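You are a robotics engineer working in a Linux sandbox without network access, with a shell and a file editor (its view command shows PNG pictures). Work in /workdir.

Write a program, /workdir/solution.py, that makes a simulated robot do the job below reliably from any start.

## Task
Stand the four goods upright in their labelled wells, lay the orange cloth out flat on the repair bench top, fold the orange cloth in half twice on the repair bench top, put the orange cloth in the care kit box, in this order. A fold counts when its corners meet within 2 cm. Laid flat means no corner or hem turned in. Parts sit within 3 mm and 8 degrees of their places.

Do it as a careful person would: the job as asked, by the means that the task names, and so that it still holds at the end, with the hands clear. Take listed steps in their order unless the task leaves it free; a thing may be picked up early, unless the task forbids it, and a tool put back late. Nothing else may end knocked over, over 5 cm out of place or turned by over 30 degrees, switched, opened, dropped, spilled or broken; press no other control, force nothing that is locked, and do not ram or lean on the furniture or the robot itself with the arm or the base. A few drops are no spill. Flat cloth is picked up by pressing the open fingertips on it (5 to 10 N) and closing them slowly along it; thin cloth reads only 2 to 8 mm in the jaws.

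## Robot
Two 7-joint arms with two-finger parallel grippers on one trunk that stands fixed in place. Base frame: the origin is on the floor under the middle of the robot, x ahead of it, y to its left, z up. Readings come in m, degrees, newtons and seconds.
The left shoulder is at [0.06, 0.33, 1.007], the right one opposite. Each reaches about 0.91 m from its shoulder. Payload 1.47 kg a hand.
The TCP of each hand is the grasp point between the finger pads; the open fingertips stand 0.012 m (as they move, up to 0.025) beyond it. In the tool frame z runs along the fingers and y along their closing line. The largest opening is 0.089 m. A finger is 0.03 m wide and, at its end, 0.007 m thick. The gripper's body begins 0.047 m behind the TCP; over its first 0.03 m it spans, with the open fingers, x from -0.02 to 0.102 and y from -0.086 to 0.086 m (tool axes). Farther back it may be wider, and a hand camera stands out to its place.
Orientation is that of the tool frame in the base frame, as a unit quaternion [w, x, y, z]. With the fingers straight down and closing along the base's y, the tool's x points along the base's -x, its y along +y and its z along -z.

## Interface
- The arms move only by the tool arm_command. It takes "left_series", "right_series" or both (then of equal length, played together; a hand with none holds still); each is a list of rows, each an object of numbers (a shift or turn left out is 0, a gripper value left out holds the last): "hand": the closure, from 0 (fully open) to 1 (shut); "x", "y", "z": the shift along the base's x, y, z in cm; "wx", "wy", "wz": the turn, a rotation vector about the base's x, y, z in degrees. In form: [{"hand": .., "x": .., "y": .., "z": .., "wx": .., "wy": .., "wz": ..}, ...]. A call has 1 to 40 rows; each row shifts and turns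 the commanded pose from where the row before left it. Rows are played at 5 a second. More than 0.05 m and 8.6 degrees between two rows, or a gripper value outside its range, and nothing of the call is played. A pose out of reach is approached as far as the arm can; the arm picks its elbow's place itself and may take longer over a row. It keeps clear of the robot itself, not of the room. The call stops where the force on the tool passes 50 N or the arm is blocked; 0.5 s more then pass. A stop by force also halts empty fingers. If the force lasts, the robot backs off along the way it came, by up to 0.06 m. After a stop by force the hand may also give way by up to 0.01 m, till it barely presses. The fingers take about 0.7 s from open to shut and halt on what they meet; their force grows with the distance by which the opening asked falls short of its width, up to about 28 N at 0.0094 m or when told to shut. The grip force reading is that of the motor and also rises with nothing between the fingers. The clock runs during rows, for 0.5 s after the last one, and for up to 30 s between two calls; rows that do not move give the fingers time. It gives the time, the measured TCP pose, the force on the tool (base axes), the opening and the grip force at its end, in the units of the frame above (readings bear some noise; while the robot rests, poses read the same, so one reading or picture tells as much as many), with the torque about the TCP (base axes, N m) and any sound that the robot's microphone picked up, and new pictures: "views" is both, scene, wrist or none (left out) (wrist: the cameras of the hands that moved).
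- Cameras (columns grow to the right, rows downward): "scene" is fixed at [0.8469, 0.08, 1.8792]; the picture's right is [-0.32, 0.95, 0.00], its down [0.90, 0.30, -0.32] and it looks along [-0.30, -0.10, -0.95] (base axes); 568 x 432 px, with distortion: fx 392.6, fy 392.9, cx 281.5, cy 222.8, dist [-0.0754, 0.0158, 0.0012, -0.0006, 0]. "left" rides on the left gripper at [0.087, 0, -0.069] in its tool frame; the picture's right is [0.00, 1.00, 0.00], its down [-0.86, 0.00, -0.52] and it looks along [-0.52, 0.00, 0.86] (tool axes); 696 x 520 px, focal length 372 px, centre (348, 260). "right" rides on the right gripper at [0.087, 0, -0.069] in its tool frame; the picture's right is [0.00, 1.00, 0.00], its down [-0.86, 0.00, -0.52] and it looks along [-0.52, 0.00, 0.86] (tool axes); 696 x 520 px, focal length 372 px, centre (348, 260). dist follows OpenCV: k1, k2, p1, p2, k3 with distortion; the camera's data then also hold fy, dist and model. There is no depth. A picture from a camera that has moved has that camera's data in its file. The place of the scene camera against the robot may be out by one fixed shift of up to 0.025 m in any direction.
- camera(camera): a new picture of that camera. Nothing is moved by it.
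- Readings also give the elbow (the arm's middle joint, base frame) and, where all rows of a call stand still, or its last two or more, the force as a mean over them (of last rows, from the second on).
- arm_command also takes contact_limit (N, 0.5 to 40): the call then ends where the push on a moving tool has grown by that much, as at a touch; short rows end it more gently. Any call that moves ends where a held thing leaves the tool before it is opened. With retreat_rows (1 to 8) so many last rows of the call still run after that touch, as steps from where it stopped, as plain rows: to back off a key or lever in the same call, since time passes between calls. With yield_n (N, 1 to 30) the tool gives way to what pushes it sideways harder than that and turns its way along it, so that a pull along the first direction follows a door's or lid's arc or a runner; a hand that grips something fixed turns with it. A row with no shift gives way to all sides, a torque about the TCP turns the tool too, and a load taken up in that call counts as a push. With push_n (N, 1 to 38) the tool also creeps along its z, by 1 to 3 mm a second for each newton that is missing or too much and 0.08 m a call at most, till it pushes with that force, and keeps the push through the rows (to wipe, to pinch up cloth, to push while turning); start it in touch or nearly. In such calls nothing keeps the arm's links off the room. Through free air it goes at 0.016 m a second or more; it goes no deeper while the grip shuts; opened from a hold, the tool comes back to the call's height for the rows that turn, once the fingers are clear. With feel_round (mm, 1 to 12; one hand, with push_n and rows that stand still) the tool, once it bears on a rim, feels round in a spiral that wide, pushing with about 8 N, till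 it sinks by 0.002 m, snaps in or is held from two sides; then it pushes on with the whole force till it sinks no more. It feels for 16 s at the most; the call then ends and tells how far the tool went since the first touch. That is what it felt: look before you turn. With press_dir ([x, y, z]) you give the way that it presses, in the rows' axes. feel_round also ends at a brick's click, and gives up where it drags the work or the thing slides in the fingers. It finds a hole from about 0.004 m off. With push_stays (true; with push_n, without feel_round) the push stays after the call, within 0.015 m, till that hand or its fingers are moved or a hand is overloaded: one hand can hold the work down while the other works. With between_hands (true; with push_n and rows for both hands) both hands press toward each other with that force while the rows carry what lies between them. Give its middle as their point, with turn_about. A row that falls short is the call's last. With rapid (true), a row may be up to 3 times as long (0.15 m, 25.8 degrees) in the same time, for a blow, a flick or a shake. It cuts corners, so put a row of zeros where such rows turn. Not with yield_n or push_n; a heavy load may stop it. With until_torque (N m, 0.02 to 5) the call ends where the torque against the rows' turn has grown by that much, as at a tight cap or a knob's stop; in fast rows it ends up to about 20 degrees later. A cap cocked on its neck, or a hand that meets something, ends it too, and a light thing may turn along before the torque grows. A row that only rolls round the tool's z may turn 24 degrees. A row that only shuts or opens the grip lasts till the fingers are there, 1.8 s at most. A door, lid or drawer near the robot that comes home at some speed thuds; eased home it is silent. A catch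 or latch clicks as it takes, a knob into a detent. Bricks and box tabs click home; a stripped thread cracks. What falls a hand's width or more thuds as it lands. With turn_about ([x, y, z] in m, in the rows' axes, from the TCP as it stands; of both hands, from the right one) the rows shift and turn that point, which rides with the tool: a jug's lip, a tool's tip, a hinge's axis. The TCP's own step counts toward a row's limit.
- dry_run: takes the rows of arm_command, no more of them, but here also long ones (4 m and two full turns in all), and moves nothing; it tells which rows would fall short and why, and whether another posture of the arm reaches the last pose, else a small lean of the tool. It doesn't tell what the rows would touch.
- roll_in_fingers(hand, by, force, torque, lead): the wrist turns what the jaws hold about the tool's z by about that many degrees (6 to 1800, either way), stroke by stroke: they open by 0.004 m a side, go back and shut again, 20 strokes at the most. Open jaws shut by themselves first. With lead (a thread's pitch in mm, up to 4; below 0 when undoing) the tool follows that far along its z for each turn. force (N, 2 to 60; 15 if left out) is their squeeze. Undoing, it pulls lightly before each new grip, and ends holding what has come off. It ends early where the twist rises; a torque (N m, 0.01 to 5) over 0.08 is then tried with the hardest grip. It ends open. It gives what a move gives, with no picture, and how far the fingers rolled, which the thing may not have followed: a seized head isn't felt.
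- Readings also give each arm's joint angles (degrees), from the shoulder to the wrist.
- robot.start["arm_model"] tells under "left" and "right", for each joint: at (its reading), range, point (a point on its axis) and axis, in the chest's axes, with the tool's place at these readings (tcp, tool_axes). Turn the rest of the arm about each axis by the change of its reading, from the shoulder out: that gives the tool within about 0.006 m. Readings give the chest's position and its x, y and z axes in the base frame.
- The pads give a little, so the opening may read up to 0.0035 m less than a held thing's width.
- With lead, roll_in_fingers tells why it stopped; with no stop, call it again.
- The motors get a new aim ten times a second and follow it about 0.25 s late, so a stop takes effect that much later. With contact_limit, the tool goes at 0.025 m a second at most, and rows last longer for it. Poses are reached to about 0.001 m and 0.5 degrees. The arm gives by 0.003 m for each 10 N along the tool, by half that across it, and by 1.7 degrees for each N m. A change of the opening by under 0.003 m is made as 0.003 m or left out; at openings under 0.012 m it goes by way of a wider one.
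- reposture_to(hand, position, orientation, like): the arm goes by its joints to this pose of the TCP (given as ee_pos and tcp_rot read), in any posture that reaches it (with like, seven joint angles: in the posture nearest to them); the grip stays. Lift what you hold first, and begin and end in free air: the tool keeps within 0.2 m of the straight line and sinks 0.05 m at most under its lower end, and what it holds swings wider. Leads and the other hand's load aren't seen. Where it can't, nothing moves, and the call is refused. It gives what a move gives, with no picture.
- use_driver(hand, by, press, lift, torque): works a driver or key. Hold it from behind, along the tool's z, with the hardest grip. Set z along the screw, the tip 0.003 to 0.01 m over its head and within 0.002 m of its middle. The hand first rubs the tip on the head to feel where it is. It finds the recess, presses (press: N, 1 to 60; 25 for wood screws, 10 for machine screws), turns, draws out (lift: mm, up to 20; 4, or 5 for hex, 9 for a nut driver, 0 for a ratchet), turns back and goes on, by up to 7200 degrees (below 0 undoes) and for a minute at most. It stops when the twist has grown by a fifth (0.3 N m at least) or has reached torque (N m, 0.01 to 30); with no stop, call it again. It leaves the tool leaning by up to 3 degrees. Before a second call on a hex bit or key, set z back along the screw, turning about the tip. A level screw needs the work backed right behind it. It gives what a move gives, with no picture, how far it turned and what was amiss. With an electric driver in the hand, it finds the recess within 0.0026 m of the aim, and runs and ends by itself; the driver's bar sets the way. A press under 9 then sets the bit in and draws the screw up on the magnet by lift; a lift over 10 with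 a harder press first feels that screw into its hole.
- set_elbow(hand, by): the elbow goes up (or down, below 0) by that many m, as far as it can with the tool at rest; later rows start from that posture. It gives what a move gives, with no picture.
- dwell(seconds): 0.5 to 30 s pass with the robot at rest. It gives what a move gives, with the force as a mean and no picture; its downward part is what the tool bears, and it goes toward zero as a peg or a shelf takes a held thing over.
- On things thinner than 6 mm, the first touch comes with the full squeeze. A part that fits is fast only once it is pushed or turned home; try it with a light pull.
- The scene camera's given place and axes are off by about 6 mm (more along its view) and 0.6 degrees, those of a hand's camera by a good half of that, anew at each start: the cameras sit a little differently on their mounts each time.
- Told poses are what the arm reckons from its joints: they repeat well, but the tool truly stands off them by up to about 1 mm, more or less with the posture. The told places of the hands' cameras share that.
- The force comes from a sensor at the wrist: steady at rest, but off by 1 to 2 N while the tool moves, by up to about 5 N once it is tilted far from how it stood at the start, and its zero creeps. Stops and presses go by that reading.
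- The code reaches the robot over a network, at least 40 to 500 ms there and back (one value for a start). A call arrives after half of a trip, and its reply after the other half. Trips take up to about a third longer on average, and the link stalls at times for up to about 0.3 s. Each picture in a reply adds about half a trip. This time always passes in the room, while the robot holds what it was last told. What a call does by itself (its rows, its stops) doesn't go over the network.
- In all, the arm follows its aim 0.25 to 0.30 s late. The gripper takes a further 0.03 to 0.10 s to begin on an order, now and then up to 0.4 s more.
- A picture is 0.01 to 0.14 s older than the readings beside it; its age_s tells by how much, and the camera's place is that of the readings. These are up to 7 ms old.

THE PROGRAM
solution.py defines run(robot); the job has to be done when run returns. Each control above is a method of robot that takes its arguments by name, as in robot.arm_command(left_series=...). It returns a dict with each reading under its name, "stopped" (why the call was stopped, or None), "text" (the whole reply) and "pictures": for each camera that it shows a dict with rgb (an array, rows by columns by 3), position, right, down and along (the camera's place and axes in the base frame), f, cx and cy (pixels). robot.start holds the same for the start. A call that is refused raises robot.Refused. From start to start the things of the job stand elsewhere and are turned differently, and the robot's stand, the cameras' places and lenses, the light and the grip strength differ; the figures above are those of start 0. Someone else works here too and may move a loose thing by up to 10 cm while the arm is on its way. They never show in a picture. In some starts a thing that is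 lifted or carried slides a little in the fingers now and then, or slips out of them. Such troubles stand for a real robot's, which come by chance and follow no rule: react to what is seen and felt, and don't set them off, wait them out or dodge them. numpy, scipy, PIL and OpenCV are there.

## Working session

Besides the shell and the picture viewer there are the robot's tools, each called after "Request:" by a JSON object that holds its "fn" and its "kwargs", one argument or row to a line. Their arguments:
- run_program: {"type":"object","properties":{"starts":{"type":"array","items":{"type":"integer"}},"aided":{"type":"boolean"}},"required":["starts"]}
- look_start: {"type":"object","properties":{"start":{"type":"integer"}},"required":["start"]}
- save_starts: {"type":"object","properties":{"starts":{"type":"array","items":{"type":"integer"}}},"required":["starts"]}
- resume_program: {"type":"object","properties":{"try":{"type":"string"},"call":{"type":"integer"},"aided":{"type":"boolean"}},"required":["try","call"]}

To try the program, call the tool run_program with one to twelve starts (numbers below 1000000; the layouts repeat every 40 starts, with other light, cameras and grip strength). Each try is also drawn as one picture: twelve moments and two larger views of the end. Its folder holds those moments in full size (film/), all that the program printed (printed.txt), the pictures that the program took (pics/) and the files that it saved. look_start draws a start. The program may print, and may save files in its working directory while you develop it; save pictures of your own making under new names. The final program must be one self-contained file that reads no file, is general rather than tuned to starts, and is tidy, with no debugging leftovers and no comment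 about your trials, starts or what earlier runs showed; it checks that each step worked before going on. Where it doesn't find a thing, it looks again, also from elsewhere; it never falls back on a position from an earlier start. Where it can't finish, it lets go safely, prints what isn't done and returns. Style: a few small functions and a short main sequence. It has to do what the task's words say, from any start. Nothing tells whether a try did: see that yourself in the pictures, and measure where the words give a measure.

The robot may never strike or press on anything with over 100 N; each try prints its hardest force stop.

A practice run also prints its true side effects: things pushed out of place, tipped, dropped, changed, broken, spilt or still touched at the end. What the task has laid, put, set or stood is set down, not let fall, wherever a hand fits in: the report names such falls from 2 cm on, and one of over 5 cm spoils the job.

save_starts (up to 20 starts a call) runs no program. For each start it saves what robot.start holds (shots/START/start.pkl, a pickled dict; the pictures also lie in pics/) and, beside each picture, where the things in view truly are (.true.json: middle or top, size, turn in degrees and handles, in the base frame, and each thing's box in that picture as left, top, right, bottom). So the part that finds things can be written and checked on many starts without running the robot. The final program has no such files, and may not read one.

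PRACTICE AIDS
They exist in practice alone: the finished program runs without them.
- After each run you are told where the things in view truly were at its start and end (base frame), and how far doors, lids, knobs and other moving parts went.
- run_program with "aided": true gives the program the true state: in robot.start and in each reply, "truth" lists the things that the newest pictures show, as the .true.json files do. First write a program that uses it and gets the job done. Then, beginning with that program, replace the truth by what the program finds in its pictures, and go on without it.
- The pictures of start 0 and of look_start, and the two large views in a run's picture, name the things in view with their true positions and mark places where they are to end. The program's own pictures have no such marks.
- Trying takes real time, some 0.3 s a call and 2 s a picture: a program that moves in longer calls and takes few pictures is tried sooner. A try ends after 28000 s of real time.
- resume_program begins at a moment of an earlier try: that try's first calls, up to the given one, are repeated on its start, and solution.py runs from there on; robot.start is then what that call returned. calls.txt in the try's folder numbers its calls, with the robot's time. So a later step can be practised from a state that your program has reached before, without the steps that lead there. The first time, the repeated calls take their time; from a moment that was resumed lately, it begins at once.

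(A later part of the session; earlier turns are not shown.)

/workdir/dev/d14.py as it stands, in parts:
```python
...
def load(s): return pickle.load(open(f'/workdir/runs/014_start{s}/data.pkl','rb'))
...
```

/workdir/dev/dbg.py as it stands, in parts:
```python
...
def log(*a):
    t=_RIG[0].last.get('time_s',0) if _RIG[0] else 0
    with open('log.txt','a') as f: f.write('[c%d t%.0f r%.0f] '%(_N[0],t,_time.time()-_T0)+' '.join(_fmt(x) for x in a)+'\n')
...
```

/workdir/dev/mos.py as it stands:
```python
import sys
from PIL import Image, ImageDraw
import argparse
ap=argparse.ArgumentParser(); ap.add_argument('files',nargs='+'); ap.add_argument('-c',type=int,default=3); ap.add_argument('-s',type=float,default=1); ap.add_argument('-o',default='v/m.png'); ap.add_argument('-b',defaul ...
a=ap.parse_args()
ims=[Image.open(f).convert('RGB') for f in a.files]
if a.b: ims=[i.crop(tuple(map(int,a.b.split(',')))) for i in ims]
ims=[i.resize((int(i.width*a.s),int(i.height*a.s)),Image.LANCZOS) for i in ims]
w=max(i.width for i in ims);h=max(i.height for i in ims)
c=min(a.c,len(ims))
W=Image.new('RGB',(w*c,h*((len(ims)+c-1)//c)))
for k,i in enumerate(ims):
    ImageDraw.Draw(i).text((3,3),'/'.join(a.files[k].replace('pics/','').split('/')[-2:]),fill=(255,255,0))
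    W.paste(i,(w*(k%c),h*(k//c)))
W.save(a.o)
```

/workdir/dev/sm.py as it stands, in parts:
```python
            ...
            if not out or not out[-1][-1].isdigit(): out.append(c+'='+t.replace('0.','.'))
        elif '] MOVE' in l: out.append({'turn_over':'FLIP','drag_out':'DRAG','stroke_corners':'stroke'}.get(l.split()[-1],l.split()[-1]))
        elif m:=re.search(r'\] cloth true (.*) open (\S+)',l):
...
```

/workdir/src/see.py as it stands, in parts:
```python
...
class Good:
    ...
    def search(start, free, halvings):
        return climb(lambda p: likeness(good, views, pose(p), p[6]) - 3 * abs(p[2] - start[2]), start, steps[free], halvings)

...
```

Request:
{"fn": "run_program", "kwargs": {
  "starts": [24,26,27,28,32,33,34,35,36,37,38,39],
  "aided": true
}}

```text
start 24: the program ran to its end; ended at 778 s after 329 calls; force stops 0; side effects: none; picture: runs/039_start24/film.png
truly, at the start (base frame, m): screen spray middle [0.501, -0.44, 0.808], turned 171.0 degrees; green tube of cotton buds middle [0.708, -0.299, 0.801], turned -116.0 degrees; red dust brush middle [0.583, -0.383, 0.815], turned -91.0 degrees; yellow felt squeegee middle [0.582, -0.451, 0.802], turned -91.0 degrees; orange cloth middle [0.596, -0.066, 0.782], its own corners [[0.554, -0.089, 0.761], [0.62, -0.149, 0.761], [0.562, -0.089, 0.782], [0.613, 0.066, 0.761]], 20% lying open; repair bench top top [0.825, 0.21, 0.76], turned -90.0 degrees; care kit box top [0.615, 0.23, 0.764], turned -90.0 degrees; goods stand middle [0.583, -0.365, 0.771], turned -91.0 degrees
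truly, at the end (base frame, m): screen spray middle [0.761, 0.306, 0.812], turned -121.0 degrees; green tube of cotton buds middle [0.76, 0.262, 0.805], turned -77.0 degrees; red dust brush middle [0.761, 0.225, 0.813], turned -38.0 degrees; yellow felt squeegee middle [0.76, 0.165, 0.8], turned -90.0 degrees; orange cloth middle [0.633, 0.219, 0.768], its own corners [[0.697, 0.289, 0.766], [0.682, 0.302, 0.765], [0.686, 0.301, 0.772], [0.683, 0.298, 0.769]], 27% lying open; repair bench top top [0.825, 0.21, 0.76], turned -90.0 degrees; care kit box top [0.623, 0.228, 0.764], turned -90.0 degrees; goods stand middle [0.583, -0.364, 0.771], turned -91.0 degrees; care kit box middle [0.659, 0.228, 0.773], turned -90.0 degrees; phone main board middle [0.84, 0.21, 0.761], turned -78.0 degrees; job card middle [0.795, 0.45, 0.76], turned -90.0 degrees; screen cleaning sponge middle [0.9, 0.34, 0.77]
truly, parts that move: holder clamp knob turns from 0 (shut) to 5400 (open) degrees: 0 at the start, 0 to 0 on the way, 0 at the end; heating plate knob turns from 0 (shut) to 120 (open) degrees: 0 at the start, 0 to 0 on the way, 0 at the end
The goods and the folded cloth are in the box.

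start 26: the program ran to its end; ended at 901 s after 365 calls; force stops 0; side effects: none; picture: runs/039_start26/film.png
truly, at the start (base frame, m): screen spray middle [0.51, -0.131, 0.808], turned -55.0 degrees; green tube of cotton buds middle [0.65, -0.142, 0.801], turned -30.0 degrees; red dust brush middle [0.599, -0.341, 0.815], turned -85.0 degrees; yellow felt squeegee middle [0.606, -0.409, 0.802], turned -85.0 degrees; orange cloth middle [0.641, 0.029, 0.779], its own corners [[0.589, 0.015, 0.761], [0.647, -0.093, 0.761], [0.589, -0.024, 0.773], [0.608, 0.126, 0.761]], 24% lying open; repair bench top top [0.825, 0.26, 0.76], turned -90.0 degrees; care kit box top [0.615, 0.28, 0.764], turned -90.0 degrees; bagged phone case middle [0.587, -0.823, 0.903], turned 160.0 degrees; bagged phone case middle [0.625, -0.823, 0.903], turned 160.0 degrees; bagged phone case middle [0.663, -0.823, 0.903], turned 160.0 degrees; bagged phone case middle [0.701, -0.823, 0.903], turned 160.0 degrees; bagged phone case middle [0.755, -0.823, 0.901], turned 160.0 degrees; care kit box middle [0.65, 0.28, 0.773], turned -90.0 degrees; bagged phone case middle [0.809, -0.823, 0.901], turned 160.0 degrees
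truly, at the end (base frame, m): screen spray middle [0.752, 0.357, 0.812], turned -13.0 degrees; green tube of cotton buds middle [0.752, 0.314, 0.805], turned 86.0 degrees; red dust brush middle [0.752, 0.276, 0.813], turned -34.0 degrees; yellow felt squeegee middle [0.752, 0.218, 0.8], turned -91.0 degrees; orange cloth middle [0.618, 0.271, 0.769], its own corners [[0.675, 0.348, 0.767], [0.671, 0.354, 0.766], [0.683, 0.349, 0.768], [0.667, 0.349, 0.767]], 26% lying open; repair bench top top [0.825, 0.26, 0.76], turned -90.0 degrees; care kit box top [0.616, 0.28, 0.764], turned -90.0 degrees; goods stand middle [0.596, -0.324, 0.771], turned -85.0 degrees; care kit box middle [0.652, 0.28, 0.773], turned -90.0 degrees; phone main board middle [0.84, 0.26, 0.761], turned -78.0 degrees; job card middle [0.795, 0.5, 0.76], turned -90.0 degrees; screen cleaning sponge middle [0.9, 0.39, 0.77]
truly, parts that move: holder jaw slides from 0 (shut) to 45 (open) mm: 0 at the start, 0 to 0 on the way, 0 at the end; heating plate knob turns from 0 (shut) to 120 (open) degrees: 0 at the start, 0 to 0 on the way, 0 at the end; holder clamp knob turns from 0 (shut) to 5400 (open) degrees: 0 at the start, 0 to 0 on the way, 0 at the end
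The goods and the folded cloth are in the box.

start 27: the program ran to its end; ended at 959 s after 338 calls; force stops 0; side effects: none; picture: runs/039_start27/film.png
truly, at the start (base frame, m): screen spray middle [0.723, -0.297, 0.808], turned 1.0 degrees; green tube of cotton buds middle [0.76, -0.417, 0.801], turned 76.0 degrees; red dust brush middle [0.564, -0.344, 0.815], turned -92.0 degrees; yellow felt squeegee middle [0.561, -0.412, 0.802], turned -92.0 degrees; orange cloth middle [0.586, 0.008, 0.787], its own corners [[0.541, -0.011, 0.761], [0.627, -0.05, 0.761], [0.585, -0.044, 0.838], [0.583, 0.127, 0.761]], 20% lying open; repair bench top top [0.825, 0.26, 0.76], turned -90.0 degrees; care kit box top [0.615, 0.28, 0.764], turned -90.0 degrees; bagged phone case middle [0.587, -0.823, 0.903], turned 160.0 degrees; bagged phone case middle [0.625, -0.823, 0.903], turned 160.0 degrees; care kit box middle [0.65, 0.28, 0.773], turned -90.0 degrees; bagged phone case middle [0.663, -0.823, 0.903], turned 160.0 degrees; bagged phone case middle [0.701, -0.823, 0.903], turned 160.0 degrees
truly, at the end (base frame, m): screen spray middle [0.751, 0.358, 0.812], turned 68.0 degrees; green tube of cotton buds middle [0.751, 0.314, 0.805], turned -139.0 degrees; red dust brush middle [0.75, 0.276, 0.813], turned -34.0 degrees; yellow felt squeegee middle [0.751, 0.217, 0.8], turned -90.0 degrees; orange cloth middle [0.616, 0.277, 0.768], its own corners [[0.671, 0.351, 0.771], [0.672, 0.36, 0.765], [0.676, 0.353, 0.78], [0.678, 0.351, 0.769]], 26% lying open; repair bench top top [0.825, 0.26, 0.76], turned -90.0 degrees; care kit box top [0.614, 0.28, 0.764], turned -90.0 degrees; goods stand middle [0.566, -0.323, 0.771], turned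 -92.0 degrees; care kit box middle [0.65, 0.28, 0.773], turned -90.0 degrees; phone main board middle [0.84, 0.26, 0.761], turned -78.0 degrees; job card middle [0.795, 0.5, 0.76], turned -90.0 degrees; screen cleaning sponge middle [0.9, 0.39, 0.77]
truly, parts that move: holder jaw slides from 0 (shut) to 45 (open) mm: 0 at the start, 0 to 0 on the way, 0 at the end; holder clamp knob turns from 0 (shut) to 5400 (open) degrees: 0 at the start, 0 to 0 on the way, 0 at the end; heating plate knob turns from 0 (shut) to 120 (open) degrees: 0 at the start, 0 to 0 on the way, 0 at the end
The goods and the folded cloth are in the box.

start 28: the program ran to its end; ended at 782 s after 308 calls; force stops 0; side effects: none; picture: runs/039_start28/film.png
truly, at the start (base frame, m): screen spray middle [0.552, -0.033, 0.808], turned 142.0 degrees; green tube of cotton buds middle [0.747, -0.215, 0.771], turned 62.0 degrees; red dust brush middle [0.668, -0.137, 0.815], turned -100.0 degrees; yellow felt squeegee middle [0.656, -0.204, 0.802], turned -100.0 degrees; orange cloth middle [0.633, 0.102, 0.783], its own corners [[0.59, 0.085, 0.761], [0.68, 0.042, 0.761], [0.623, 0.052, 0.831], [0.63, 0.22, 0.761]], 21% lying open; repair bench top top [0.825, 0.36, 0.76], turned -90.0 degrees; care kit box top [0.615, 0.38, 0.764], turned -90.0 degrees; bagged phone case middle [0.587, -0.723, 0.903], turned 160.0 degrees; bagged phone case middle [0.625, -0.723, 0.903], turned 160.0 degrees; bagged phone case middle [0.663, -0.723, 0.903], turned 160.0 degrees; bagged phone case middle [0.701, -0.723, 0.903], turned 160.0 degrees; bagged phone case middle [0.755, -0.723, 0.901], turned 160.0 degrees; bagged phone case middle [0.809, -0.723, 0.901],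 turned 160.0 degrees; bagged phone case middle [0.861, -0.723, 0.903], turned 160.0 degrees
truly, at the end (base frame, m): screen spray middle [0.749, 0.454, 0.812], turned -150.0 degrees; green tube of cotton buds middle [0.747, 0.409, 0.805], turned 5.0 degrees; red dust brush middle [0.747, 0.373, 0.813], turned -40.0 degrees; yellow felt squeegee middle [0.748, 0.315, 0.8], turned -90.0 degrees; orange cloth middle [0.623, 0.352, 0.777], its own corners [[0.665, 0.458, 0.765], [0.677, 0.447, 0.767], [0.617, 0.259, 0.761], [0.662, 0.449, 0.772]], 27% lying open; repair bench top top [0.825, 0.36, 0.76], turned -90.0 degrees; care kit box top [0.611, 0.377, 0.764], turned -90.0 degrees; care kit box middle [0.647, 0.376, 0.773], turned -90.0 degrees; goods stand middle [0.668, -0.121, 0.771], turned -100.0 degrees; phone main board middle [0.84, 0.36, 0.761], turned -78.0 degrees; job card middle [0.795, 0.6, 0.76], turned -90.0 degrees; screen cleaning sponge middle [0.9, 0.49, 0.77]
truly, parts that move: tweezers leg turns from 0 (shut) to 5 (open) degrees: -0 at the start, -0 to -0 on the way, -0 at the end; holder clamp knob turns from 0 (shut) to 5400 (open) degrees: 0 at the start, 0 to 0 on the way, 0 at the end; holder jaw slides from 0 (shut) to 45 (open) mm: 0 at the start, 0 to 0 on the way, 0 at the end; heating plate knob turns from 0 (shut) to 120 (open) degrees: 0 at the start, 0 to 0 on the way, 0 at the end
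The goods and the folded cloth are in the box.

start 32: the program ran to its end; ended at 1066 s after 356 calls; force stops 0; side effects: none; picture: runs/039_start32/film.png
truly, at the start (base frame, m): screen spray middle [0.717, -0.342, 0.774], turned -110.0 degrees; green tube of cotton buds middle [0.508, -0.199, 0.801], turned 145.0 degrees; red dust brush middle [0.64, -0.272, 0.815], turned -111.0 degrees; yellow felt squeegee middle [0.616, -0.335, 0.802], turned -111.0 degrees; orange cloth middle [0.58, 0.031, 0.778], its own corners [[0.531, 0.028, 0.761], [0.569, -0.066, 0.761], [0.527, 0.019, 0.762], [0.613, 0.17, 0.761]], 24% lying open; repair bench top top [0.825, 0.31, 0.76], turned -90.0 degrees; care kit box top [0.615, 0.33, 0.764], turned -90.0 degrees; bagged phone case middle [0.587, -0.773, 0.903], turned 160.0 degrees; bagged phone case middle [0.625, -0.773, 0.903], turned 160.0 degrees; bagged phone case middle [0.663, -0.773, 0.903], turned 160.0 degrees; bagged phone case middle [0.701, -0.773, 0.903], turned 160.0 degrees; bagged phone case middle [0.755, -0.773, 0.901], turned 160.0 degrees; bagged phone case middle [0.809, -0.773, 0.901], turned 160.0 degrees; care kit box middle [0.65, 0.33, 0.773], turned -90.0 degrees; bagged phone case middle [0.861, -0.773, 0.903], turned 160.0 degrees
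truly, at the end (base frame, m): screen spray middle [0.749, 0.405, 0.812], turned 150.0 degrees; green tube of cotton buds middle [0.749, 0.361, 0.805], turned -159.0 degrees; red dust brush middle [0.749, 0.324, 0.813], turned -60.0 degrees; yellow felt squeegee middle [0.75, 0.265, 0.8], turned -88.0 degrees; orange cloth middle [0.623, 0.325, 0.767], its own corners [[0.682, 0.403, 0.769], [0.678, 0.403, 0.769], [0.682, 0.407, 0.771], [0.677, 0.407, 0.778]], 26% lying open; repair bench top top [0.825, 0.31, 0.76], turned -90.0 degrees; care kit box top [0.613, 0.326, 0.764], turned -89.0 degrees; care kit box middle [0.648, 0.326, 0.773], turned -89.0 degrees; goods stand middle [0.648, -0.253, 0.771], turned -111.0 degrees; phone main board middle [0.84, 0.31, 0.761], turned -78.0 degrees; job card middle [0.795, 0.55, 0.76], turned -90.0 degrees; screen cleaning sponge middle [0.9, 0.44, 0.77]
truly, parts that move: tweezers leg turns from 0 (shut) to 5 (open) degrees: -0 at the start, -0 to -0 on the way, -0 at the end; holder clamp knob turns from 0 (shut) to 5400 (open) degrees: 0 at the start, 0 to 0 on the way, 0 at the end; holder jaw slides from 0 (shut) to 45 (open) mm: 0 at the start, 0 to 0 on the way, 0 at the end; heating plate knob turns from 0 (shut) to 120 (open) degrees: 0 at the start, 0 to 0 on the way, 0 at the end
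The goods and the folded cloth are in the box.

start 33: the program ran to its end; ended at 765 s after 287 calls; force stops 0; side effects: none; picture: runs/039_start33/film.png
truly, at the start (base frame, m): screen spray middle [0.573, -0.298, 0.814], turned 22.0 degrees; green tube of cotton buds middle [0.502, -0.242, 0.771], turned -75.0 degrees; red dust brush middle [0.591, -0.235, 0.815], turned -72.0 degrees; yellow felt squeegee middle [0.612, -0.3, 0.802], turned -72.0 degrees; orange cloth middle [0.619, 0.013, 0.78], its own corners [[0.571, 0.011, 0.761], [0.632, -0.056, 0.761], [0.571, -0.025, 0.8], [0.626, 0.159, 0.762]], 21% lying open; repair bench top top [0.825, 0.31, 0.76], turned -90.0 degrees; care kit box top [0.615, 0.33, 0.764], turned -90.0 degrees; goods stand middle [0.585, -0.218, 0.771], turned -72.0 degrees; care kit box middle [0.65, 0.33, 0.773], turned -90.0 degrees
truly, at the end (base frame, m): screen spray middle [0.748, 0.41, 0.812], turned 48.0 degrees; green tube of cotton buds middle [0.749, 0.365, 0.805], turned 119.0 degrees; red dust brush middle [0.749, 0.328, 0.813], turned -30.0 degrees; yellow felt squeegee middle [0.75, 0.27, 0.8], turned -89.0 degrees; orange cloth middle [0.617, 0.33, 0.767], its own corners [[0.677, 0.414, 0.765], [0.67, 0.412, 0.765], [0.671, 0.405, 0.765], [0.669, 0.413, 0.769]], 27% lying open; repair bench top top [0.825, 0.31, 0.76], turned -90.0 degrees; care kit box top [0.612, 0.33, 0.764], turned -89.0 degrees; care kit box middle [0.648, 0.33, 0.773], turned -89.0 degrees; goods stand middle [0.586, -0.218, 0.771], turned -72.0 degrees; phone main board middle [0.84, 0.31, 0.761], turned -78.0 degrees; job card middle [0.795, 0.55, 0.76], turned -90.0 degrees; screen cleaning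 sponge middle [0.9, 0.44, 0.77]
truly, parts that move: heating plate knob turns from 0 (shut) to 120 (open) degrees: 0 at the start, 0 to 0 on the way, 0 at the end; tweezers leg turns from 0 (shut) to 5 (open) degrees: -0 at the start, -0 to -0 on the way, -0 at the end; holder clamp knob turns from 0 (shut) to 5400 (open) degrees: 0 at the start, 0 to 0 on the way, 0 at the end; holder jaw slides from 0 (shut) to 45 (open) mm: 0 at the start, 0 to 0 on the way, 0 at the end
The goods and the folded cloth are in the box.

start 34: the program ran to its end; ended at 786 s after 304 calls; force stops 0; side effects: none; picture: runs/039_start34/film.png
truly, at the start (base frame, m): screen spray middle [0.636, -0.303, 0.808], turned 150.0 degrees; green tube of cotton buds middle [0.674, -0.069, 0.771], turned 107.0 degrees; red dust brush middle [0.598, -0.148, 0.815], turned -75.0 degrees; yellow felt squeegee middle [0.616, -0.214, 0.802], turned -75.0 degrees; orange cloth middle [0.537, 0.131, 0.782], its own corners [[0.491, 0.12, 0.761], [0.566, 0.052, 0.761], [0.485, 0.091, 0.768], [0.583, 0.251, 0.761]], 19% lying open; repair bench top top [0.825, 0.36, 0.76], turned -90.0 degrees; care kit box top [0.615, 0.38, 0.764], turned -90.0 degrees; bagged phone case middle [0.587, -0.723, 0.903], turned 160.0 degrees; bagged phone case middle [0.625, -0.723, 0.903], turned 160.0 degrees; bagged phone case middle [0.663, -0.723, 0.903], turned 160.0 degrees; bagged phone case middle [0.701, -0.723, 0.903], turned 160.0 degrees; bagged phone case middle [0.755, -0.723, 0.901], turned 160.0 degrees
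truly, at the end (base frame, m): screen spray middle [0.755, 0.452, 0.812], turned -158.0 degrees; green tube of cotton buds middle [0.754, 0.406, 0.805], turned 63.0 degrees; red dust brush middle [0.754, 0.37, 0.813], turned -31.0 degrees; yellow felt squeegee middle [0.752, 0.311, 0.8], turned 89.0 degrees; orange cloth middle [0.599, 0.0, 0.76], its own corners [[0.748, -0.14, 0.761], [0.461, -0.148, 0.749], [0.449, 0.144, 0.76], [0.743, 0.15, 0.764]], 97% lying open; repair bench top top [0.825, 0.36, 0.76], turned -90.0 degrees; care kit box top [0.617, 0.376, 0.764], turned -91.0 degrees; care kit box middle [0.653, 0.376, 0.773], turned -91.0 degrees; goods stand middle [0.595, -0.128, 0.772], turned -74.0 degrees; phone main board middle [0.84, 0.36, 0.761], turned -78.0 degrees; job card middle [0.795, 0.6, 0.76], turned -90.0 degrees; screen cleaning sponge middle [0.9, 0.49, 0.77]
truly, parts that move: holder clamp knob turns from 0 (shut) to 5400 (open) degrees: 0 at the start, 0 to 0 on the way, 0 at the end; holder jaw slides from 0 (shut) to 45 (open) mm: 0 at the start, 0 to 0 on the way, 0 at the end; heating plate knob turns from 0 (shut) to 120 (open) degrees: 0 at the start, 0 to 0 on the way, 0 at the end
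Not done: fold and pack cloth (the fingers missed the edge of the cloth)
Not done: the cloth is not packed.

start 35: the program ran to its end; ended at 1121 s after 403 calls; force stops 0; side effects: none; picture: runs/039_start35/film.png
truly, at the start (base frame, m): screen spray middle [0.78, -0.459, 0.774], turned 62.0 degrees; green tube of cotton buds middle [0.684, -0.206, 0.807], turned -97.0 degrees; red dust brush middle [0.66, -0.326, 0.815], turned -83.0 degrees; yellow felt squeegee middle [0.669, -0.394, 0.802], turned -83.0 degrees; orange cloth middle [0.657, -0.007, 0.779], its own corners [[0.599, -0.009, 0.761], [0.65, -0.094, 0.761], [0.592, -0.036, 0.789], [0.724, 0.097, 0.761]], 22% lying open; repair bench top top [0.825, 0.26, 0.76], turned -90.0 degrees; care kit box top [0.615, 0.28, 0.764], turned -90.0 degrees; bagged phone case middle [0.587, -0.823, 0.903], turned 160.0 degrees; bagged phone case middle [0.625, -0.823, 0.903], turned 160.0 degrees; care kit box middle [0.65, 0.28, 0.773], turned -90.0 degrees; bagged phone case middle [0.663, -0.823, 0.903], turned 160.0 degrees
truly, at the end (base frame, m): screen spray middle [0.756, 0.353, 0.812], turned 61.0 degrees; green tube of cotton buds middle [0.755, 0.309, 0.805], turned -50.0 degrees; red dust brush middle [0.755, 0.27, 0.813], turned 54.0 degrees; yellow felt squeegee middle [0.754, 0.213, 0.8], turned -91.0 degrees; orange cloth middle [0.628, 0.271, 0.768], its own corners [[0.682, 0.353, 0.774], [0.68, 0.35, 0.765], [0.68, 0.352, 0.766], [0.687, 0.353, 0.775]], 27% lying open; repair bench top top [0.825, 0.26, 0.76], turned -90.0 degrees; care kit box top [0.618, 0.277, 0.764], turned -91.0 degrees; care kit box middle [0.653, 0.277, 0.773], turned -91.0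 degrees; goods stand middle [0.658, -0.305, 0.771], turned -82.0 degrees; phone main board middle [0.84, 0.26, 0.761], turned -78.0 degrees; job card middle [0.795, 0.5, 0.76], turned -90.0 degrees; screen cleaning sponge middle [0.9, 0.39, 0.77]
truly, parts that move: holder clamp knob turns from 0 (shut) to 5400 (open) degrees: 0 at the start, 0 to 0 on the way, 0 at the end; tweezers leg turns from 0 (shut) to 5 (open) degrees: -0 at the start, -0 to -0 on the way, -0 at the end; holder jaw slides from 0 (shut) to 45 (open) mm: 0 at the start, 0 to 0 on the way, 0 at the end; heating plate knob turns from 0 (shut) to 120 (open) degrees: 0 at the start, 0 to 0 on the way, 0 at the end
The goods and the folded cloth are in the box.

start 36: the program ran to its end; ended at 731 s after 288 calls; force stops 0; side effects: none; picture: runs/039_start36/film.png
truly, at the start (base frame, m): screen spray middle [0.504, -0.33, 0.808], turned -97.0 degrees; green tube of cotton buds middle [0.667, -0.432, 0.801], turned 140.0 degrees; red dust brush middle [0.58, -0.342, 0.815], turned -91.0 degrees; yellow felt squeegee middle [0.579, -0.41, 0.802], turned -91.0 degrees; orange cloth middle [0.56, -0.06, 0.78], its own corners [[0.523, -0.067, 0.761], [0.587, -0.156, 0.761], [0.513, -0.106, 0.768], [0.575, 0.054, 0.761]], 22% lying open; repair bench top top [0.825, 0.21, 0.76], turned -90.0 degrees; care kit box top [0.615, 0.23, 0.764], turned -90.0 degrees; bagged phone case middle [0.587, -0.873, 0.903], turned 160.0 degrees; care kit box middle [0.65, 0.23, 0.773], turned -90.0 degrees
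truly, at the end (base frame, m): screen spray middle [0.751, 0.309, 0.812], turned -36.0 degrees; green tube of cotton buds middle [0.751, 0.264, 0.805], turned -80.0 degrees; red dust brush middle [0.751, 0.227, 0.813], turned -30.0 degrees; yellow felt squeegee middle [0.75, 0.169, 0.8], turned -90.0 degrees; orange cloth middle [0.618, 0.228, 0.767], its own corners [[0.674, 0.309, 0.771], [0.677, 0.305, 0.765], [0.674, 0.304, 0.769], [0.68, 0.301, 0.768]], 27% lying open; repair bench top top [0.825, 0.21, 0.76], turned -90.0 degrees; care kit box top [0.614, 0.23, 0.764], turned -90.0 degrees; care kit box middle [0.65, 0.23, 0.773], turned -90.0 degrees; goods stand middle [0.582, -0.32, 0.771], turned -92.0 degrees; phone main board middle [0.84, 0.21, 0.761], turned -78.0 degrees; job card middle [0.795, 0.45, 0.76], turned -90.0 degrees; screen cleaning sponge middle [0.9, 0.34, 0.77]
truly, parts that move: holder clamp knob turns from 0 (shut) to 5400 (open) degrees: 0 at the start, 0 to 0 on the way, 0 at the end; tweezers leg turns from 0 (shut) to 5 (open) degrees: -0 at the start, -0 to -0 on the way, -0 at the end; holder jaw slides from 0 (shut) to 45 (open) mm: 0 at the start, 0 to 0 on the way, 0 at the end; heating plate knob turns from 0 (shut) to 120 (open) degrees: 0 at the start, 0 to 0 on the way, 0 at the end
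The goods and the folded cloth are in the box.

start 37: the program ran to its end; ended at 713 s after 275 calls; force stops 0; side effects: none; picture: runs/039_start37/film.png
truly, at the start (base frame, m): screen spray middle [0.507, -0.271, 0.808], turned 107.0 degrees; green tube of cotton buds middle [0.591, -0.359, 0.807], turned -27.0 degrees; red dust brush middle [0.629, -0.281, 0.815], turned -93.0 degrees; yellow felt squeegee middle [0.625, -0.349, 0.802], turned -93.0 degrees; orange cloth middle [0.656, 0.003, 0.778], its own corners [[0.616, 0.002, 0.761], [0.637, -0.105, 0.763], [0.589, -0.021, 0.775], [0.747, 0.098, 0.761]], 24% lying open; repair bench top top [0.825, 0.26, 0.76], turned -90.0 degrees; care kit box top [0.615, 0.28, 0.764], turned -90.0 degrees; bagged phone case middle [0.587, -0.823, 0.903], turned 160.0 degrees; bagged phone case middle [0.625, -0.823, 0.903], turned 160.0 degrees; bagged phone case middle [0.663, -0.823, 0.903], turned 160.0 degrees; bagged phone case middle [0.701, -0.823, 0.903], turned 160.0 degrees
truly, at the end (base frame, m): screen spray middle [0.752, 0.358, 0.812], turned 159.0 degrees; green tube of cotton buds middle [0.752, 0.315, 0.805], turned 30.0 degrees; red dust brush middle [0.752, 0.276, 0.813], turned -33.0 degrees; yellow felt squeegee middle [0.753, 0.217, 0.8], turned -90.0 degrees; orange cloth middle [0.62, 0.278, 0.767], its own corners [[0.681, 0.35, 0.765], [0.677, 0.357, 0.765], [0.68, 0.361, 0.765], [0.668, 0.363, 0.769]], 27% lying open; repair bench top top [0.825, 0.26, 0.76], turned -90.0 degrees; care kit box top [0.615, 0.28, 0.764], turned -90.0 degrees; care kit box middle [0.651, 0.28, 0.773], turned -90.0 degrees; goods stand middle [0.63, -0.259, 0.771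], turned -93.0 degrees; phone main board middle [0.84, 0.26, 0.761], turned -78.0 degrees; job card middle [0.795, 0.5, 0.76], turned -90.0 degrees; screen cleaning sponge middle [0.9, 0.39, 0.77]
truly, parts that move: holder clamp knob turns from 0 (shut) to 5400 (open) degrees: 0 at the start, 0 to 0 on the way, 0 at the end; tweezers leg turns from 0 (shut) to 5 (open) degrees: -0 at the start, -0 to -0 on the way, -0 at the end; heating plate knob turns from 0 (shut) to 120 (open) degrees: 0 at the start, 0 to 0 on the way, 0 at the end
The goods and the folded cloth are in the box.

start 38: the program ran to its end; ended at 683 s after 277 calls; force stops 0; side effects: none; picture: runs/039_start38/film.png
truly, at the start (base frame, m): screen spray middle [0.505, -0.288, 0.808], turned 9.0 degrees; green tube of cotton buds middle [0.632, -0.138, 0.801], turned 43.0 degrees; red dust brush middle [0.57, -0.333, 0.815], turned -90.0 degrees; yellow felt squeegee middle [0.57, -0.401, 0.802], turned -90.0 degrees; orange cloth middle [0.637, -0.016, 0.783], its own corners [[0.576, -0.005, 0.762], [0.644, -0.089, 0.761], [0.617, -0.057, 0.804], [0.625, 0.096, 0.761]], 20% lying open; repair bench top top [0.825, 0.26, 0.76], turned -90.0 degrees; care kit box top [0.615, 0.28, 0.764], turned -90.0 degrees; goods stand middle [0.57, -0.315, 0.771], turned -90.0 degrees; care kit box middle [0.65, 0.28, 0.773], turned -90.0 degrees
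truly, at the end (base frame, m): screen spray middle [0.751, 0.36, 0.812], turned 66.0 degrees; green tube of cotton buds middle [0.75, 0.315, 0.805], turned -161.0 degrees; red dust brush middle [0.752, 0.278, 0.813], turned -35.0 degrees; yellow felt squeegee middle [0.752, 0.22, 0.8], turned -90.0 degrees; orange cloth middle [0.62, 0.279, 0.767], its own corners [[0.683, 0.353, 0.765], [0.683, 0.356, 0.766], [0.681, 0.359, 0.766], [0.673, 0.36, 0.769]], 26% lying open; repair bench top top [0.825, 0.26, 0.76], turned -90.0 degrees; care kit box top [0.614, 0.281, 0.764], turned -90.0 degrees; goods stand middle [0.569, -0.312, 0.771], turned -90.0 degrees; care kit box middle [0.65, 0.281, 0.773], turned -90.0 degrees; phone main board middle [0.84, 0.26, 0.761], turned -78.0 degrees; job card middle [0.795, 0.5, 0.76], turned -90.0 degrees; screen cleaning sponge middle [0.9, 0.39, 0.77]
truly, parts that move: holder clamp knob turns from 0 (shut) to 5400 (open) degrees: 0 at the start, 0 to 0 on the way, 0 at the end; holder jaw slides from 0 (shut) to 45 (open) mm: 0 at the start, 0 to 0 on the way, 0 at the end
The goods and the folded cloth are in the box.

start 39: the program ran to its end; ended at 953 s after 349 calls; force stops 0; side effects: none; picture: runs/039_start39/film.png
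truly, at the start (base frame, m): screen spray middle [0.706, -0.089, 0.808], turned -145.0 degrees; green tube of cotton buds middle [0.492, -0.326, 0.801], turned -57.0 degrees; red dust brush middle [0.57, -0.283, 0.815], turned -90.0 degrees; yellow felt squeegee middle [0.57, -0.351, 0.802], turned -90.0 degrees; orange cloth middle [0.563, 0.096, 0.78], its own corners [[0.508, 0.081, 0.761], [0.534, -0.02, 0.761], [0.502, 0.059, 0.764], [0.585, 0.203, 0.761]], 22% lying open; repair bench top top [0.825, 0.31, 0.76], turned -90.0 degrees; care kit box top [0.615, 0.33, 0.764], turned -90.0 degrees; goods stand middle [0.57, -0.265, 0.771], turned -90.0 degrees; care kit box middle [0.65, 0.33, 0.773], turned -90.0 degrees
truly, at the end (base frame, m): screen spray middle [0.749, 0.409, 0.812], turned -80.0 degrees; green tube of cotton buds middle [0.75, 0.364, 0.805], turned 85.0 degrees; red dust brush middle [0.75, 0.328, 0.813], turned -41.0 degrees; yellow felt squeegee middle [0.751, 0.269, 0.8], turned -90.0 degrees; orange cloth middle [0.624, 0.329, 0.767], its own corners [[0.685, 0.401, 0.766], [0.683, 0.407, 0.765], [0.678, 0.412, 0.776], [0.682, 0.401, 0.767]], 27% lying open; repair bench top top [0.825, 0.31, 0.76], turned -90.0 degrees; care kit box top [0.614, 0.331, 0.764], turned -90.0 degrees; goods stand middle [0.569, -0.264, 0.771], turned -91.0 degrees; care kit box middle [0.649, 0.331, 0.773], turned -90.0 degrees; phone main board middle [0.84, 0.31, 0.761], turned -78.0 degrees; job card middle [0.795, 0.55, 0.76], turned -90.0 degrees; screen cleaning sponge middle [0.9, 0.44, 0.77]
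truly, parts that move: heating plate knob turns from 0 (shut) to 120 (open) degrees: 0 at the start, 0 to 0 on the way, 0 at the end; tweezers leg turns from 0 (shut) to 5 (open) degrees: -0 at the start, -0 to -0 on the way, -0 at the end; holder clamp knob turns from 0 (shut) to 5400 (open) degrees: 0 at the start, 0 to 0 on the way, 0 at the end
The goods and the folded cloth are in the box.
```

```bash
cd /workdir; cp src/cloth.py dev/cloth_v6.py; python3 dev/sm.py 039 | sed 's/c[0-9]*=//g'; python3 dev/mos.py runs/039_start28/o_2[0-9]*_cloth.png runs/039_start34/o_2*_cloth.png -c 10 -s 0.42
```

```text
24 7.4506] 3.1265] 7.4506] -3.0124] 7.4506] -3.0124] -7.7177] -0.0] spread .59 spread 1.01 FLIP 1.02 stroke 1.02 fold 21mm1 fold 20mm2 pack 19mm2
26 -0.1091] 14.7721] -0.1473] -8.3854] -0.1145] spread .47 DRAG .25 spread .47 DRAG .37 spread .85 FLIP .91 quarter FLIP .92 FLIP 1.03 stroke 1.03 fold 14mm1 fold 13mm2 pack 16mm2
27 7.59] -0.0545] 9.4319] 24.9049] -0.5727] -8.0636] -0.0] DRAG .34 spread .31 spread .64 spread .80 FLIP 1.01 fold 19mm1 fold 14mm2 pack 17mm2
28 12.4291] 2.9363] -0.1145] -15.0] -5.4249] spread .38 spread .81 spread 1.02 FLIP 1.03 stroke 1.03 fold 16mm1 fold 20mm2 pack 204mm2
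32 2.1789] 0.0] -0.1309] -0.0] -39.0201] spread .64 spread .99 FLIP 1.03 stroke .63 spread .82 FLIP .93 quarter FLIP 1.02 fold 10mm1 fold 11mm2 pack 11mm2
33 11.5994] -0.0] -7.7152] -0.0] -10.2255] spread .63 spread .99 FLIP 1.03 fold 9mm1 fold 11mm2 pack 10mm2
34 7.4559] 20.1377] 2.2332] 25.0] -0.0] -11.8838] spread .39 DRAG .31 spread .89 FLIP <c215 the fingers missed the edge of the cloth> .91 FLIP <c228 the fingers missed the edge of the cloth> .89 FLIP 1.01 FLIP 1.03 fold <c287 fold_and_pack_cloth the fingers missed the edge of the cloth>
35 0.1909] 7.4481] 17.6321] <c75 stand_goods stopped in row 5 (left hand): the held thing lef> -8.3854] 0.1909] 0.0] -29.8858] 19.4611] 15.3909] spread .28 spread .62 FLIP .99 FLIP 1.02 fold 4mm1 fold 11mm2 pack 12mm2
36 -0.1636] 12.9412] 14.7635] -0.1473] -7.7202] -0.1527] spread .36 spread .92 FLIP 1.01 fold 18mm1 (short 0.1) 18mm1 (short 0.1) 18mm1 fold 13mm2 pack 10mm2
37 -0.0] 15.5924] 0.0382] -12.5188] -0.0] spread .61 FLIP 1.02 fold 5mm1 fold 11mm2 pack 18mm2
38 -0.1364] 14.7635] -0.5345] -12.5221] -0.0764] spread .64 FLIP 1.01 fold 8mm1 fold 9mm2 pack 12mm2
39 12.4764] 24.9025] -2.1246] -8.9127] -0.0491] spread .42 DRAG .24 spread .34 DRAG .33 spread .65 spread 1.01 FLIP 1.03 fold 24mm1 fold 13mm2 pack 16mm2
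```

View /workdir/v/m.png

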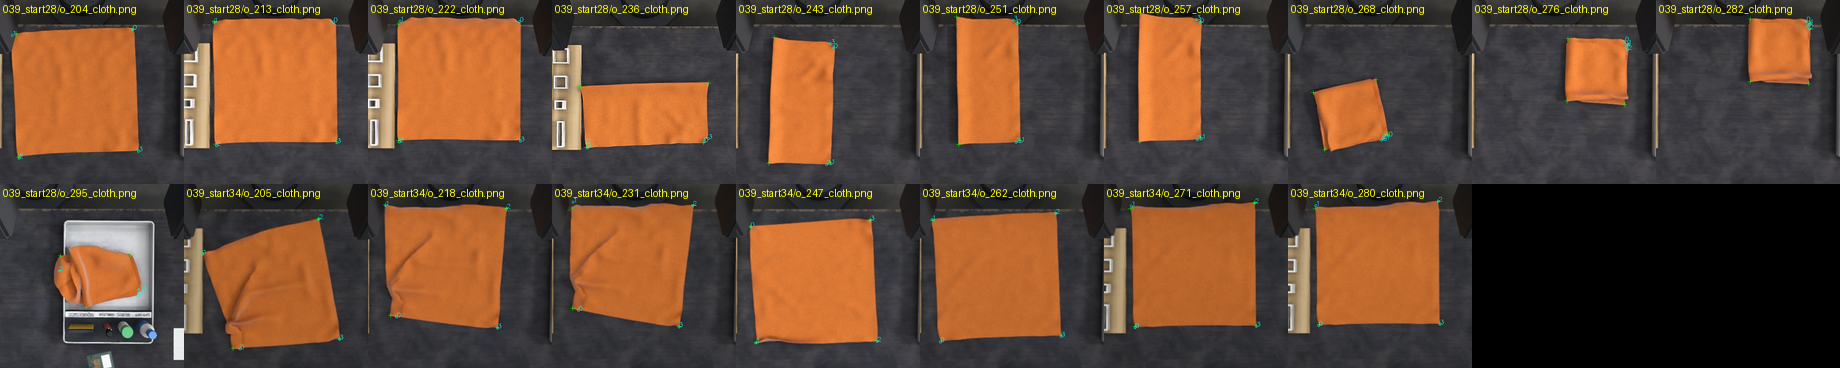

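```bash
cd /workdir && sed -i "s/elif '\] MOVE' in l:/elif '] MOVE' in l and l.strip()[-1]!=']':/" dev/sm.py; cat > dev/e13.py <<'E'
# per fold: geometry before the grip, in the grip, on landing and after
import glob,sys,re,numpy as np
P3=lambda s:np.array([[int(v) for v in p.split(',')] for p in s.split()])
S=lambda a:','.join('%d'%v for v in np.ravel(a))
want=int(sys.argv[1])
for d in sorted(sum([glob.glob(f'runs/{a}*') for a in sys.argv[2:]],[])):
    ev=[(m[2],int(m[1]),P3(m[3]),m[4]) for m in re.finditer(r'\[c(\d+) .*?\] (cloth true|flat|landed) ((?:\S+,\S+ ){4})(.*)',open(d+'/log.txt').read())]
    for i,(k,c,C,rest) in enumerate(ev):
        if k!='landed' or C[:,0].min()<650 or i+1>=len(ev): continue
        B,G,F=ev[i-2][2],ev[i-1][2],ev[i+1][2]; tips=P3(rest.split('tips')[1].split(' o ')[0])
        top=np.argsort(B[:,0])[:2]; bot=np.argsort(B[:,0])[2:]
        top=top[np.argsort(-B[top,1])]; bot=bot[np.argsort(-B[bot,1])]
        f=1 if abs(B[top[0],1]-B[top[1],1])>100 else 2
        if f!=want: continue
        for j in (0,1):
            t,b=top[j],bot[j]; tp=tips[j if f==1 else 0]
            print(d.split('start')[1],c,'LR'[j],'len',B[b,0]-B[t,0],'hang',475-B[t,0],'z',B[t,2],'| landed top-tip',S(C[t]-tp),'bot-tip',C[b,0]-tp[0],'| top-tip',F[t,0]-tp[0],'botmove',F[b,0]-B[b,0],'ERR',S(F[t]-F[b]),'z',F[t,2],F[b,2])
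E
python3 dev/e13.py 1 039
```

```text
24 251 L len 290 hang 16 z -8 | landed top-tip -1,6,16 bot-tip 28 | top-tip 23 botmove 6 ERR -5,-11,8 z 10 2
24 251 R len 289 hang 19 z -2 | landed top-tip 2,-16,15 bot-tip 25 | top-tip 13 botmove 0 ERR -13,-16,-4 z 3 7
26 285 L len 289 hang 20 z -12 | landed top-tip 0,15,20 bot-tip 27 | top-tip 25 botmove 4 ERR -4,1,0 z 2 2
26 285 R len 284 hang 11 z -8 | landed top-tip 1,-7,18 bot-tip 24 | top-tip 21 botmove 1 ERR -3,10,10 z 13 3
27 258 L len 284 hang 14 z 13 | landed top-tip -1,3,10 bot-tip 30 | top-tip 13 botmove 7 ERR -17,-5,8 z 9 1
27 258 R len 276 hang 14 z -9 | landed top-tip 2,-17,15 bot-tip 14 | top-tip 11 botmove 2 ERR -7,3,0 z 16 16
28 228 L len 286 hang 14 z -12 | landed top-tip 1,1,9 bot-tip 18 | top-tip 27 botmove -6 ERR 8,-10,11 z 12 1
28 228 R len 289 hang 15 z -11 | landed top-tip 1,-8,17 bot-tip 23 | top-tip 38 botmove 3 ERR 11,3,5 z 10 5
32 274 L len 295 hang 27 z -4 | landed top-tip 0,11,26 bot-tip 28 | top-tip 26 botmove 8 ERR -3,-1,3 z 4 1
32 274 R len 286 hang 18 z 8 | landed top-tip 2,-14,-2 bot-tip 13 | top-tip 6 botmove -1 ERR -8,5,-5 z 5 10
33 205 L len 289 hang 18 z -6 | landed top-tip 1,13,20 bot-tip 19 | top-tip 22 botmove -4 ERR 3,3,8 z 12 4
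33 205 R len 290 hang 15 z 4 | landed top-tip 1,-11,17 bot-tip 18 | top-tip 21 botmove -2 ERR 3,3,0 z 1 1
35 323 L len 294 hang 21 z 14 | landed top-tip -1,12,22 bot-tip 26 | top-tip 29 botmove 4 ERR 3,-3,0 z 1 1
35 323 R len 294 hang 22 z -11 | landed top-tip 3,-8,25 bot-tip 27 | top-tip 29 botmove 6 ERR 1,1,3 z 4 1
36 210 L len 286 hang 15 z -10 | landed top-tip 0,10,5 bot-tip 20 | top-tip 11 botmove 1 ERR -9,-10,11 z 12 1
36 210 R len 281 hang 10 z -13 | landed top-tip 2,2,16 bot-tip 26 | top-tip 17 botmove 3 ERR -10,8,14 z 15 1
37 195 L len 294 hang 25 z -8 | landed top-tip -1,13,24 bot-tip 21 | top-tip 22 botmove 2 ERR 0,3,1 z 2 1
37 195 R len 293 hang 21 z -8 | landed top-tip 2,-14,15 bot-tip 22 | top-tip 25 botmove -1 ERR 4,4,1 z 2 1
38 197 L len 295 hang 24 z -7 | landed top-tip 0,15,22 bot-tip 18 | top-tip 26 botmove -2 ERR 8,-1,0 z 1 1
38 197 R len 290 hang 19 z -10 | landed top-tip 2,-11,22 bot-tip 19 | top-tip 27 botmove -3 ERR 8,3,2 z 3 1
39 265 L len 288 hang 15 z -11 | landed top-tip -3,11,4 bot-tip 20 | top-tip 10 botmove -3 ERR -10,-15,17 z 19 2
39 265 R len 293 hang 20 z -2 | landed top-tip 0,-13,14 bot-tip 21 | top-tip 12 botmove 0 ERR -9,0,1 z 2 1
```

```bash
cd /workdir && cat > dev/e14.py <<'E'
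# history of each corner that ends on top in fold 1
import glob,sys,re,numpy as np
P3=lambda s:np.array([[int(v) for v in p.split(',')] for p in s.split()])
S=lambda a:','.join('%d'%v for v in np.ravel(a))
for d in sorted(sum([glob.glob(f'runs/{a}*') for a in sys.argv[1:]],[])):
    ev=[(m[2],int(m[1]),P3(m[3]),m[4]) for m in re.finditer(r'\[c(\d+) .*?\] (cloth true|flat|landed|pinched) ((?:\S+,\S+ ){4})(.*)',open(d+'/log.txt').read())]
    hist=[[] for _ in range(4)]
    for i,(k,c,C,rest) in enumerate(ev):
        if k in('pinched','flat'):
            tips=P3(rest.split('tips')[1].split(' o ')[0]); o=rest.split(' o ')[1].split()
            for j in range(4):
                D=np.linalg.norm(tips-C[j],axis=1)
                if D.min()<55: hist[j].append('P%d(z%d,o%d)'%(D.min(),C[j,2],1e4*float(o[D.argmin()])) if k=='pinched' else 'f%d'%(1e4*float(o[D.argmin()])+.5))
        if k!='landed' or C[:,0].min()<650 or i+1>=len(ev): continue
        B,F=ev[i-2][2],ev[i+1][2]; tips=P3(rest.split('tips')[1].split(' o ')[0])
        top=np.argsort(B[:,0])[:2]; bot=np.argsort(B[:,0])[2:]
        top=top[np.argsort(-B[top,1])]; bot=bot[np.argsort(-B[bot,1])]
        for j in (0,1): print('%3d'%np.linalg.norm(F[top[j]]-F[bot[j]]),'z%-2d'%F[top[j],2],d[6:8],d.split('start')[1],'c%d'%top[j],*hist[top[j]])
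        break
E
python3 dev/e14.py 035_start8 035_start1[01] 037 039 | sort -n
```

```text
  3 z2  39 37 c2 f14
  3 z4  39 35 c2 P50(z6,o125) f17 f17
  3 z7  37 30 c0 P1(z2,o21) f16
  4 z1  39 33 c1 P52(z1,o36) P20(z21,o20) f16
  4 z1  39 35 c3 P32(z1,o43) P8(z4,o20) f17 f17
  4 z2  39 26 c2 P54(z13,o15) f40 f21 f21
  4 z4  39 32 c2 f16 f21 f16
  5 z2  37 19 c2 P7(z8,o16) f16
  5 z2  39 37 c1 P37(z1,o47) f14
  6 z1  35 8 c2 f16
  7 z11 35 8 c3 P21(z6,o35) f16
  7 z16 39 27 c0 P47(z12,o20) P9(z10,o16) f16
  7 z3  37 19 c3 P10(z0,o31) P37(z1,o16) P28(z28,o23) f12
  7 z6  35 11 c0 P1(z2,o20) f17
  8 z1  37 25 c0 P4(z4,o19) f16
  8 z1  39 38 c2 P43(z21,o36) f17
  8 z3  39 38 c1 P8(z0,o36) f17
  8 z4  37 30 c1 P6(z0,o21) P32(z13,o23) f16
  9 z12 39 33 c0 P3(z4,o20) f16
  9 z2  39 39 c0 P3(z1,o21) P31(z8,o27) P9(z10,o17) f17
 10 z15 35 10 c1 P34(z28,o51) P37(z33,o25) f15
 10 z5  39 32 c1 P3(z1,o28) P35(z11,o47) f16
 11 z6  37 25 c3 P10(z12,o28) P15(z2,o28) P18(z12,o43) f16
 12 z10 39 28 c1 P40(z1,o44) P1(z2,o20) f16
 14 z10 39 24 c3 P12(z3,o27) P6(z2,o112) f20
 14 z13 39 26 c3 P23(z2,o76) P27(z29,o36) P6(z4,o28) f21 f15
 15 z12 35 10 c0 P19(z18,o21) f15
 16 z12 39 28 c0 P1(z2,o20) f16
 17 z12 39 36 c3 P9(z2,o21) P25(z0,o32) f21
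 18 z15 39 36 c2 P4(z2,o23) f17
 19 z9  39 27 c3 P3(z1,o36) P26(z18,o32) P18(z5,o28) f16
 21 z3  39 24 c0 P1(z2,o20) f16
 24 z19 39 39 c3 P22(z1,o63) P29(z2,o61) P2(z1,o21) f97
 25 z22 35 11 c3 P27(z0,o43) P3(z2,o20) f17
```

```bash
cd /workdir; cat > dev/e15.py <<'E'
# the picture before each move of a kind, with the fingertips where they closed
import glob,sys,re,pickle,cv2,numpy as np
P3=lambda s:np.array([[int(v) for v in p.split(',')] for p in s.split()])
ims=[]
for d in sorted(sum([glob.glob(f'runs/{a}*') for a in sys.argv[2:]],[])):
    O={int(f[-7:-4]):f for f in glob.glob(d+'/o_*.pkl')}; text=open(d+'/log.txt').read()
    for m in re.finditer(r'\[c(\d+) .*?\] MOVE (%s)'%sys.argv[1],text):
        c=int(m[1]); D=pickle.load(open(O[max(k for k in O if k<=c)],'rb')); im=cv2.imdecode(D['rgb'],1)
        px=lambda q:tuple(int(v) for v in ((np.array(q[:2])-D['low'])*1000)[::-1])
        p=re.search(r'\] (pinched|MOVE).*',text[m.end():])
        if p and p[1]=='pinched':
            for t in P3(p[0].split('tips')[1].split(' o ')[0]): cv2.drawMarker(im,px(t/1000),(0,255,0),0,16,2)
        for q in D['truth'].get('own_corners',[]): cv2.circle(im,px(q),6,(0,255,255),-1)
        nxt=re.search(r'\] shape 0 (\S+)',text[m.end():])
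        im=cv2.resize(im[60:440,160:540],(150,150),interpolation=cv2.INTER_AREA)
        cv2.putText(im,'%s c%d >%s'%(d.split('start')[1],c,nxt[1][:4] if nxt else ''),(2,12),0,0.4,(255,255,0)); ims.append(im)
while len(ims)%10: ims.append(0*ims[0])
cv2.imwrite('v/m.png',np.vstack([np.hstack(ims[k:k+10]) for k in range(0,len(ims),10)])[...,::-1])
E
python3 dev/e15.py 'spread|drag_out' 039
```

```text
(no output)
```

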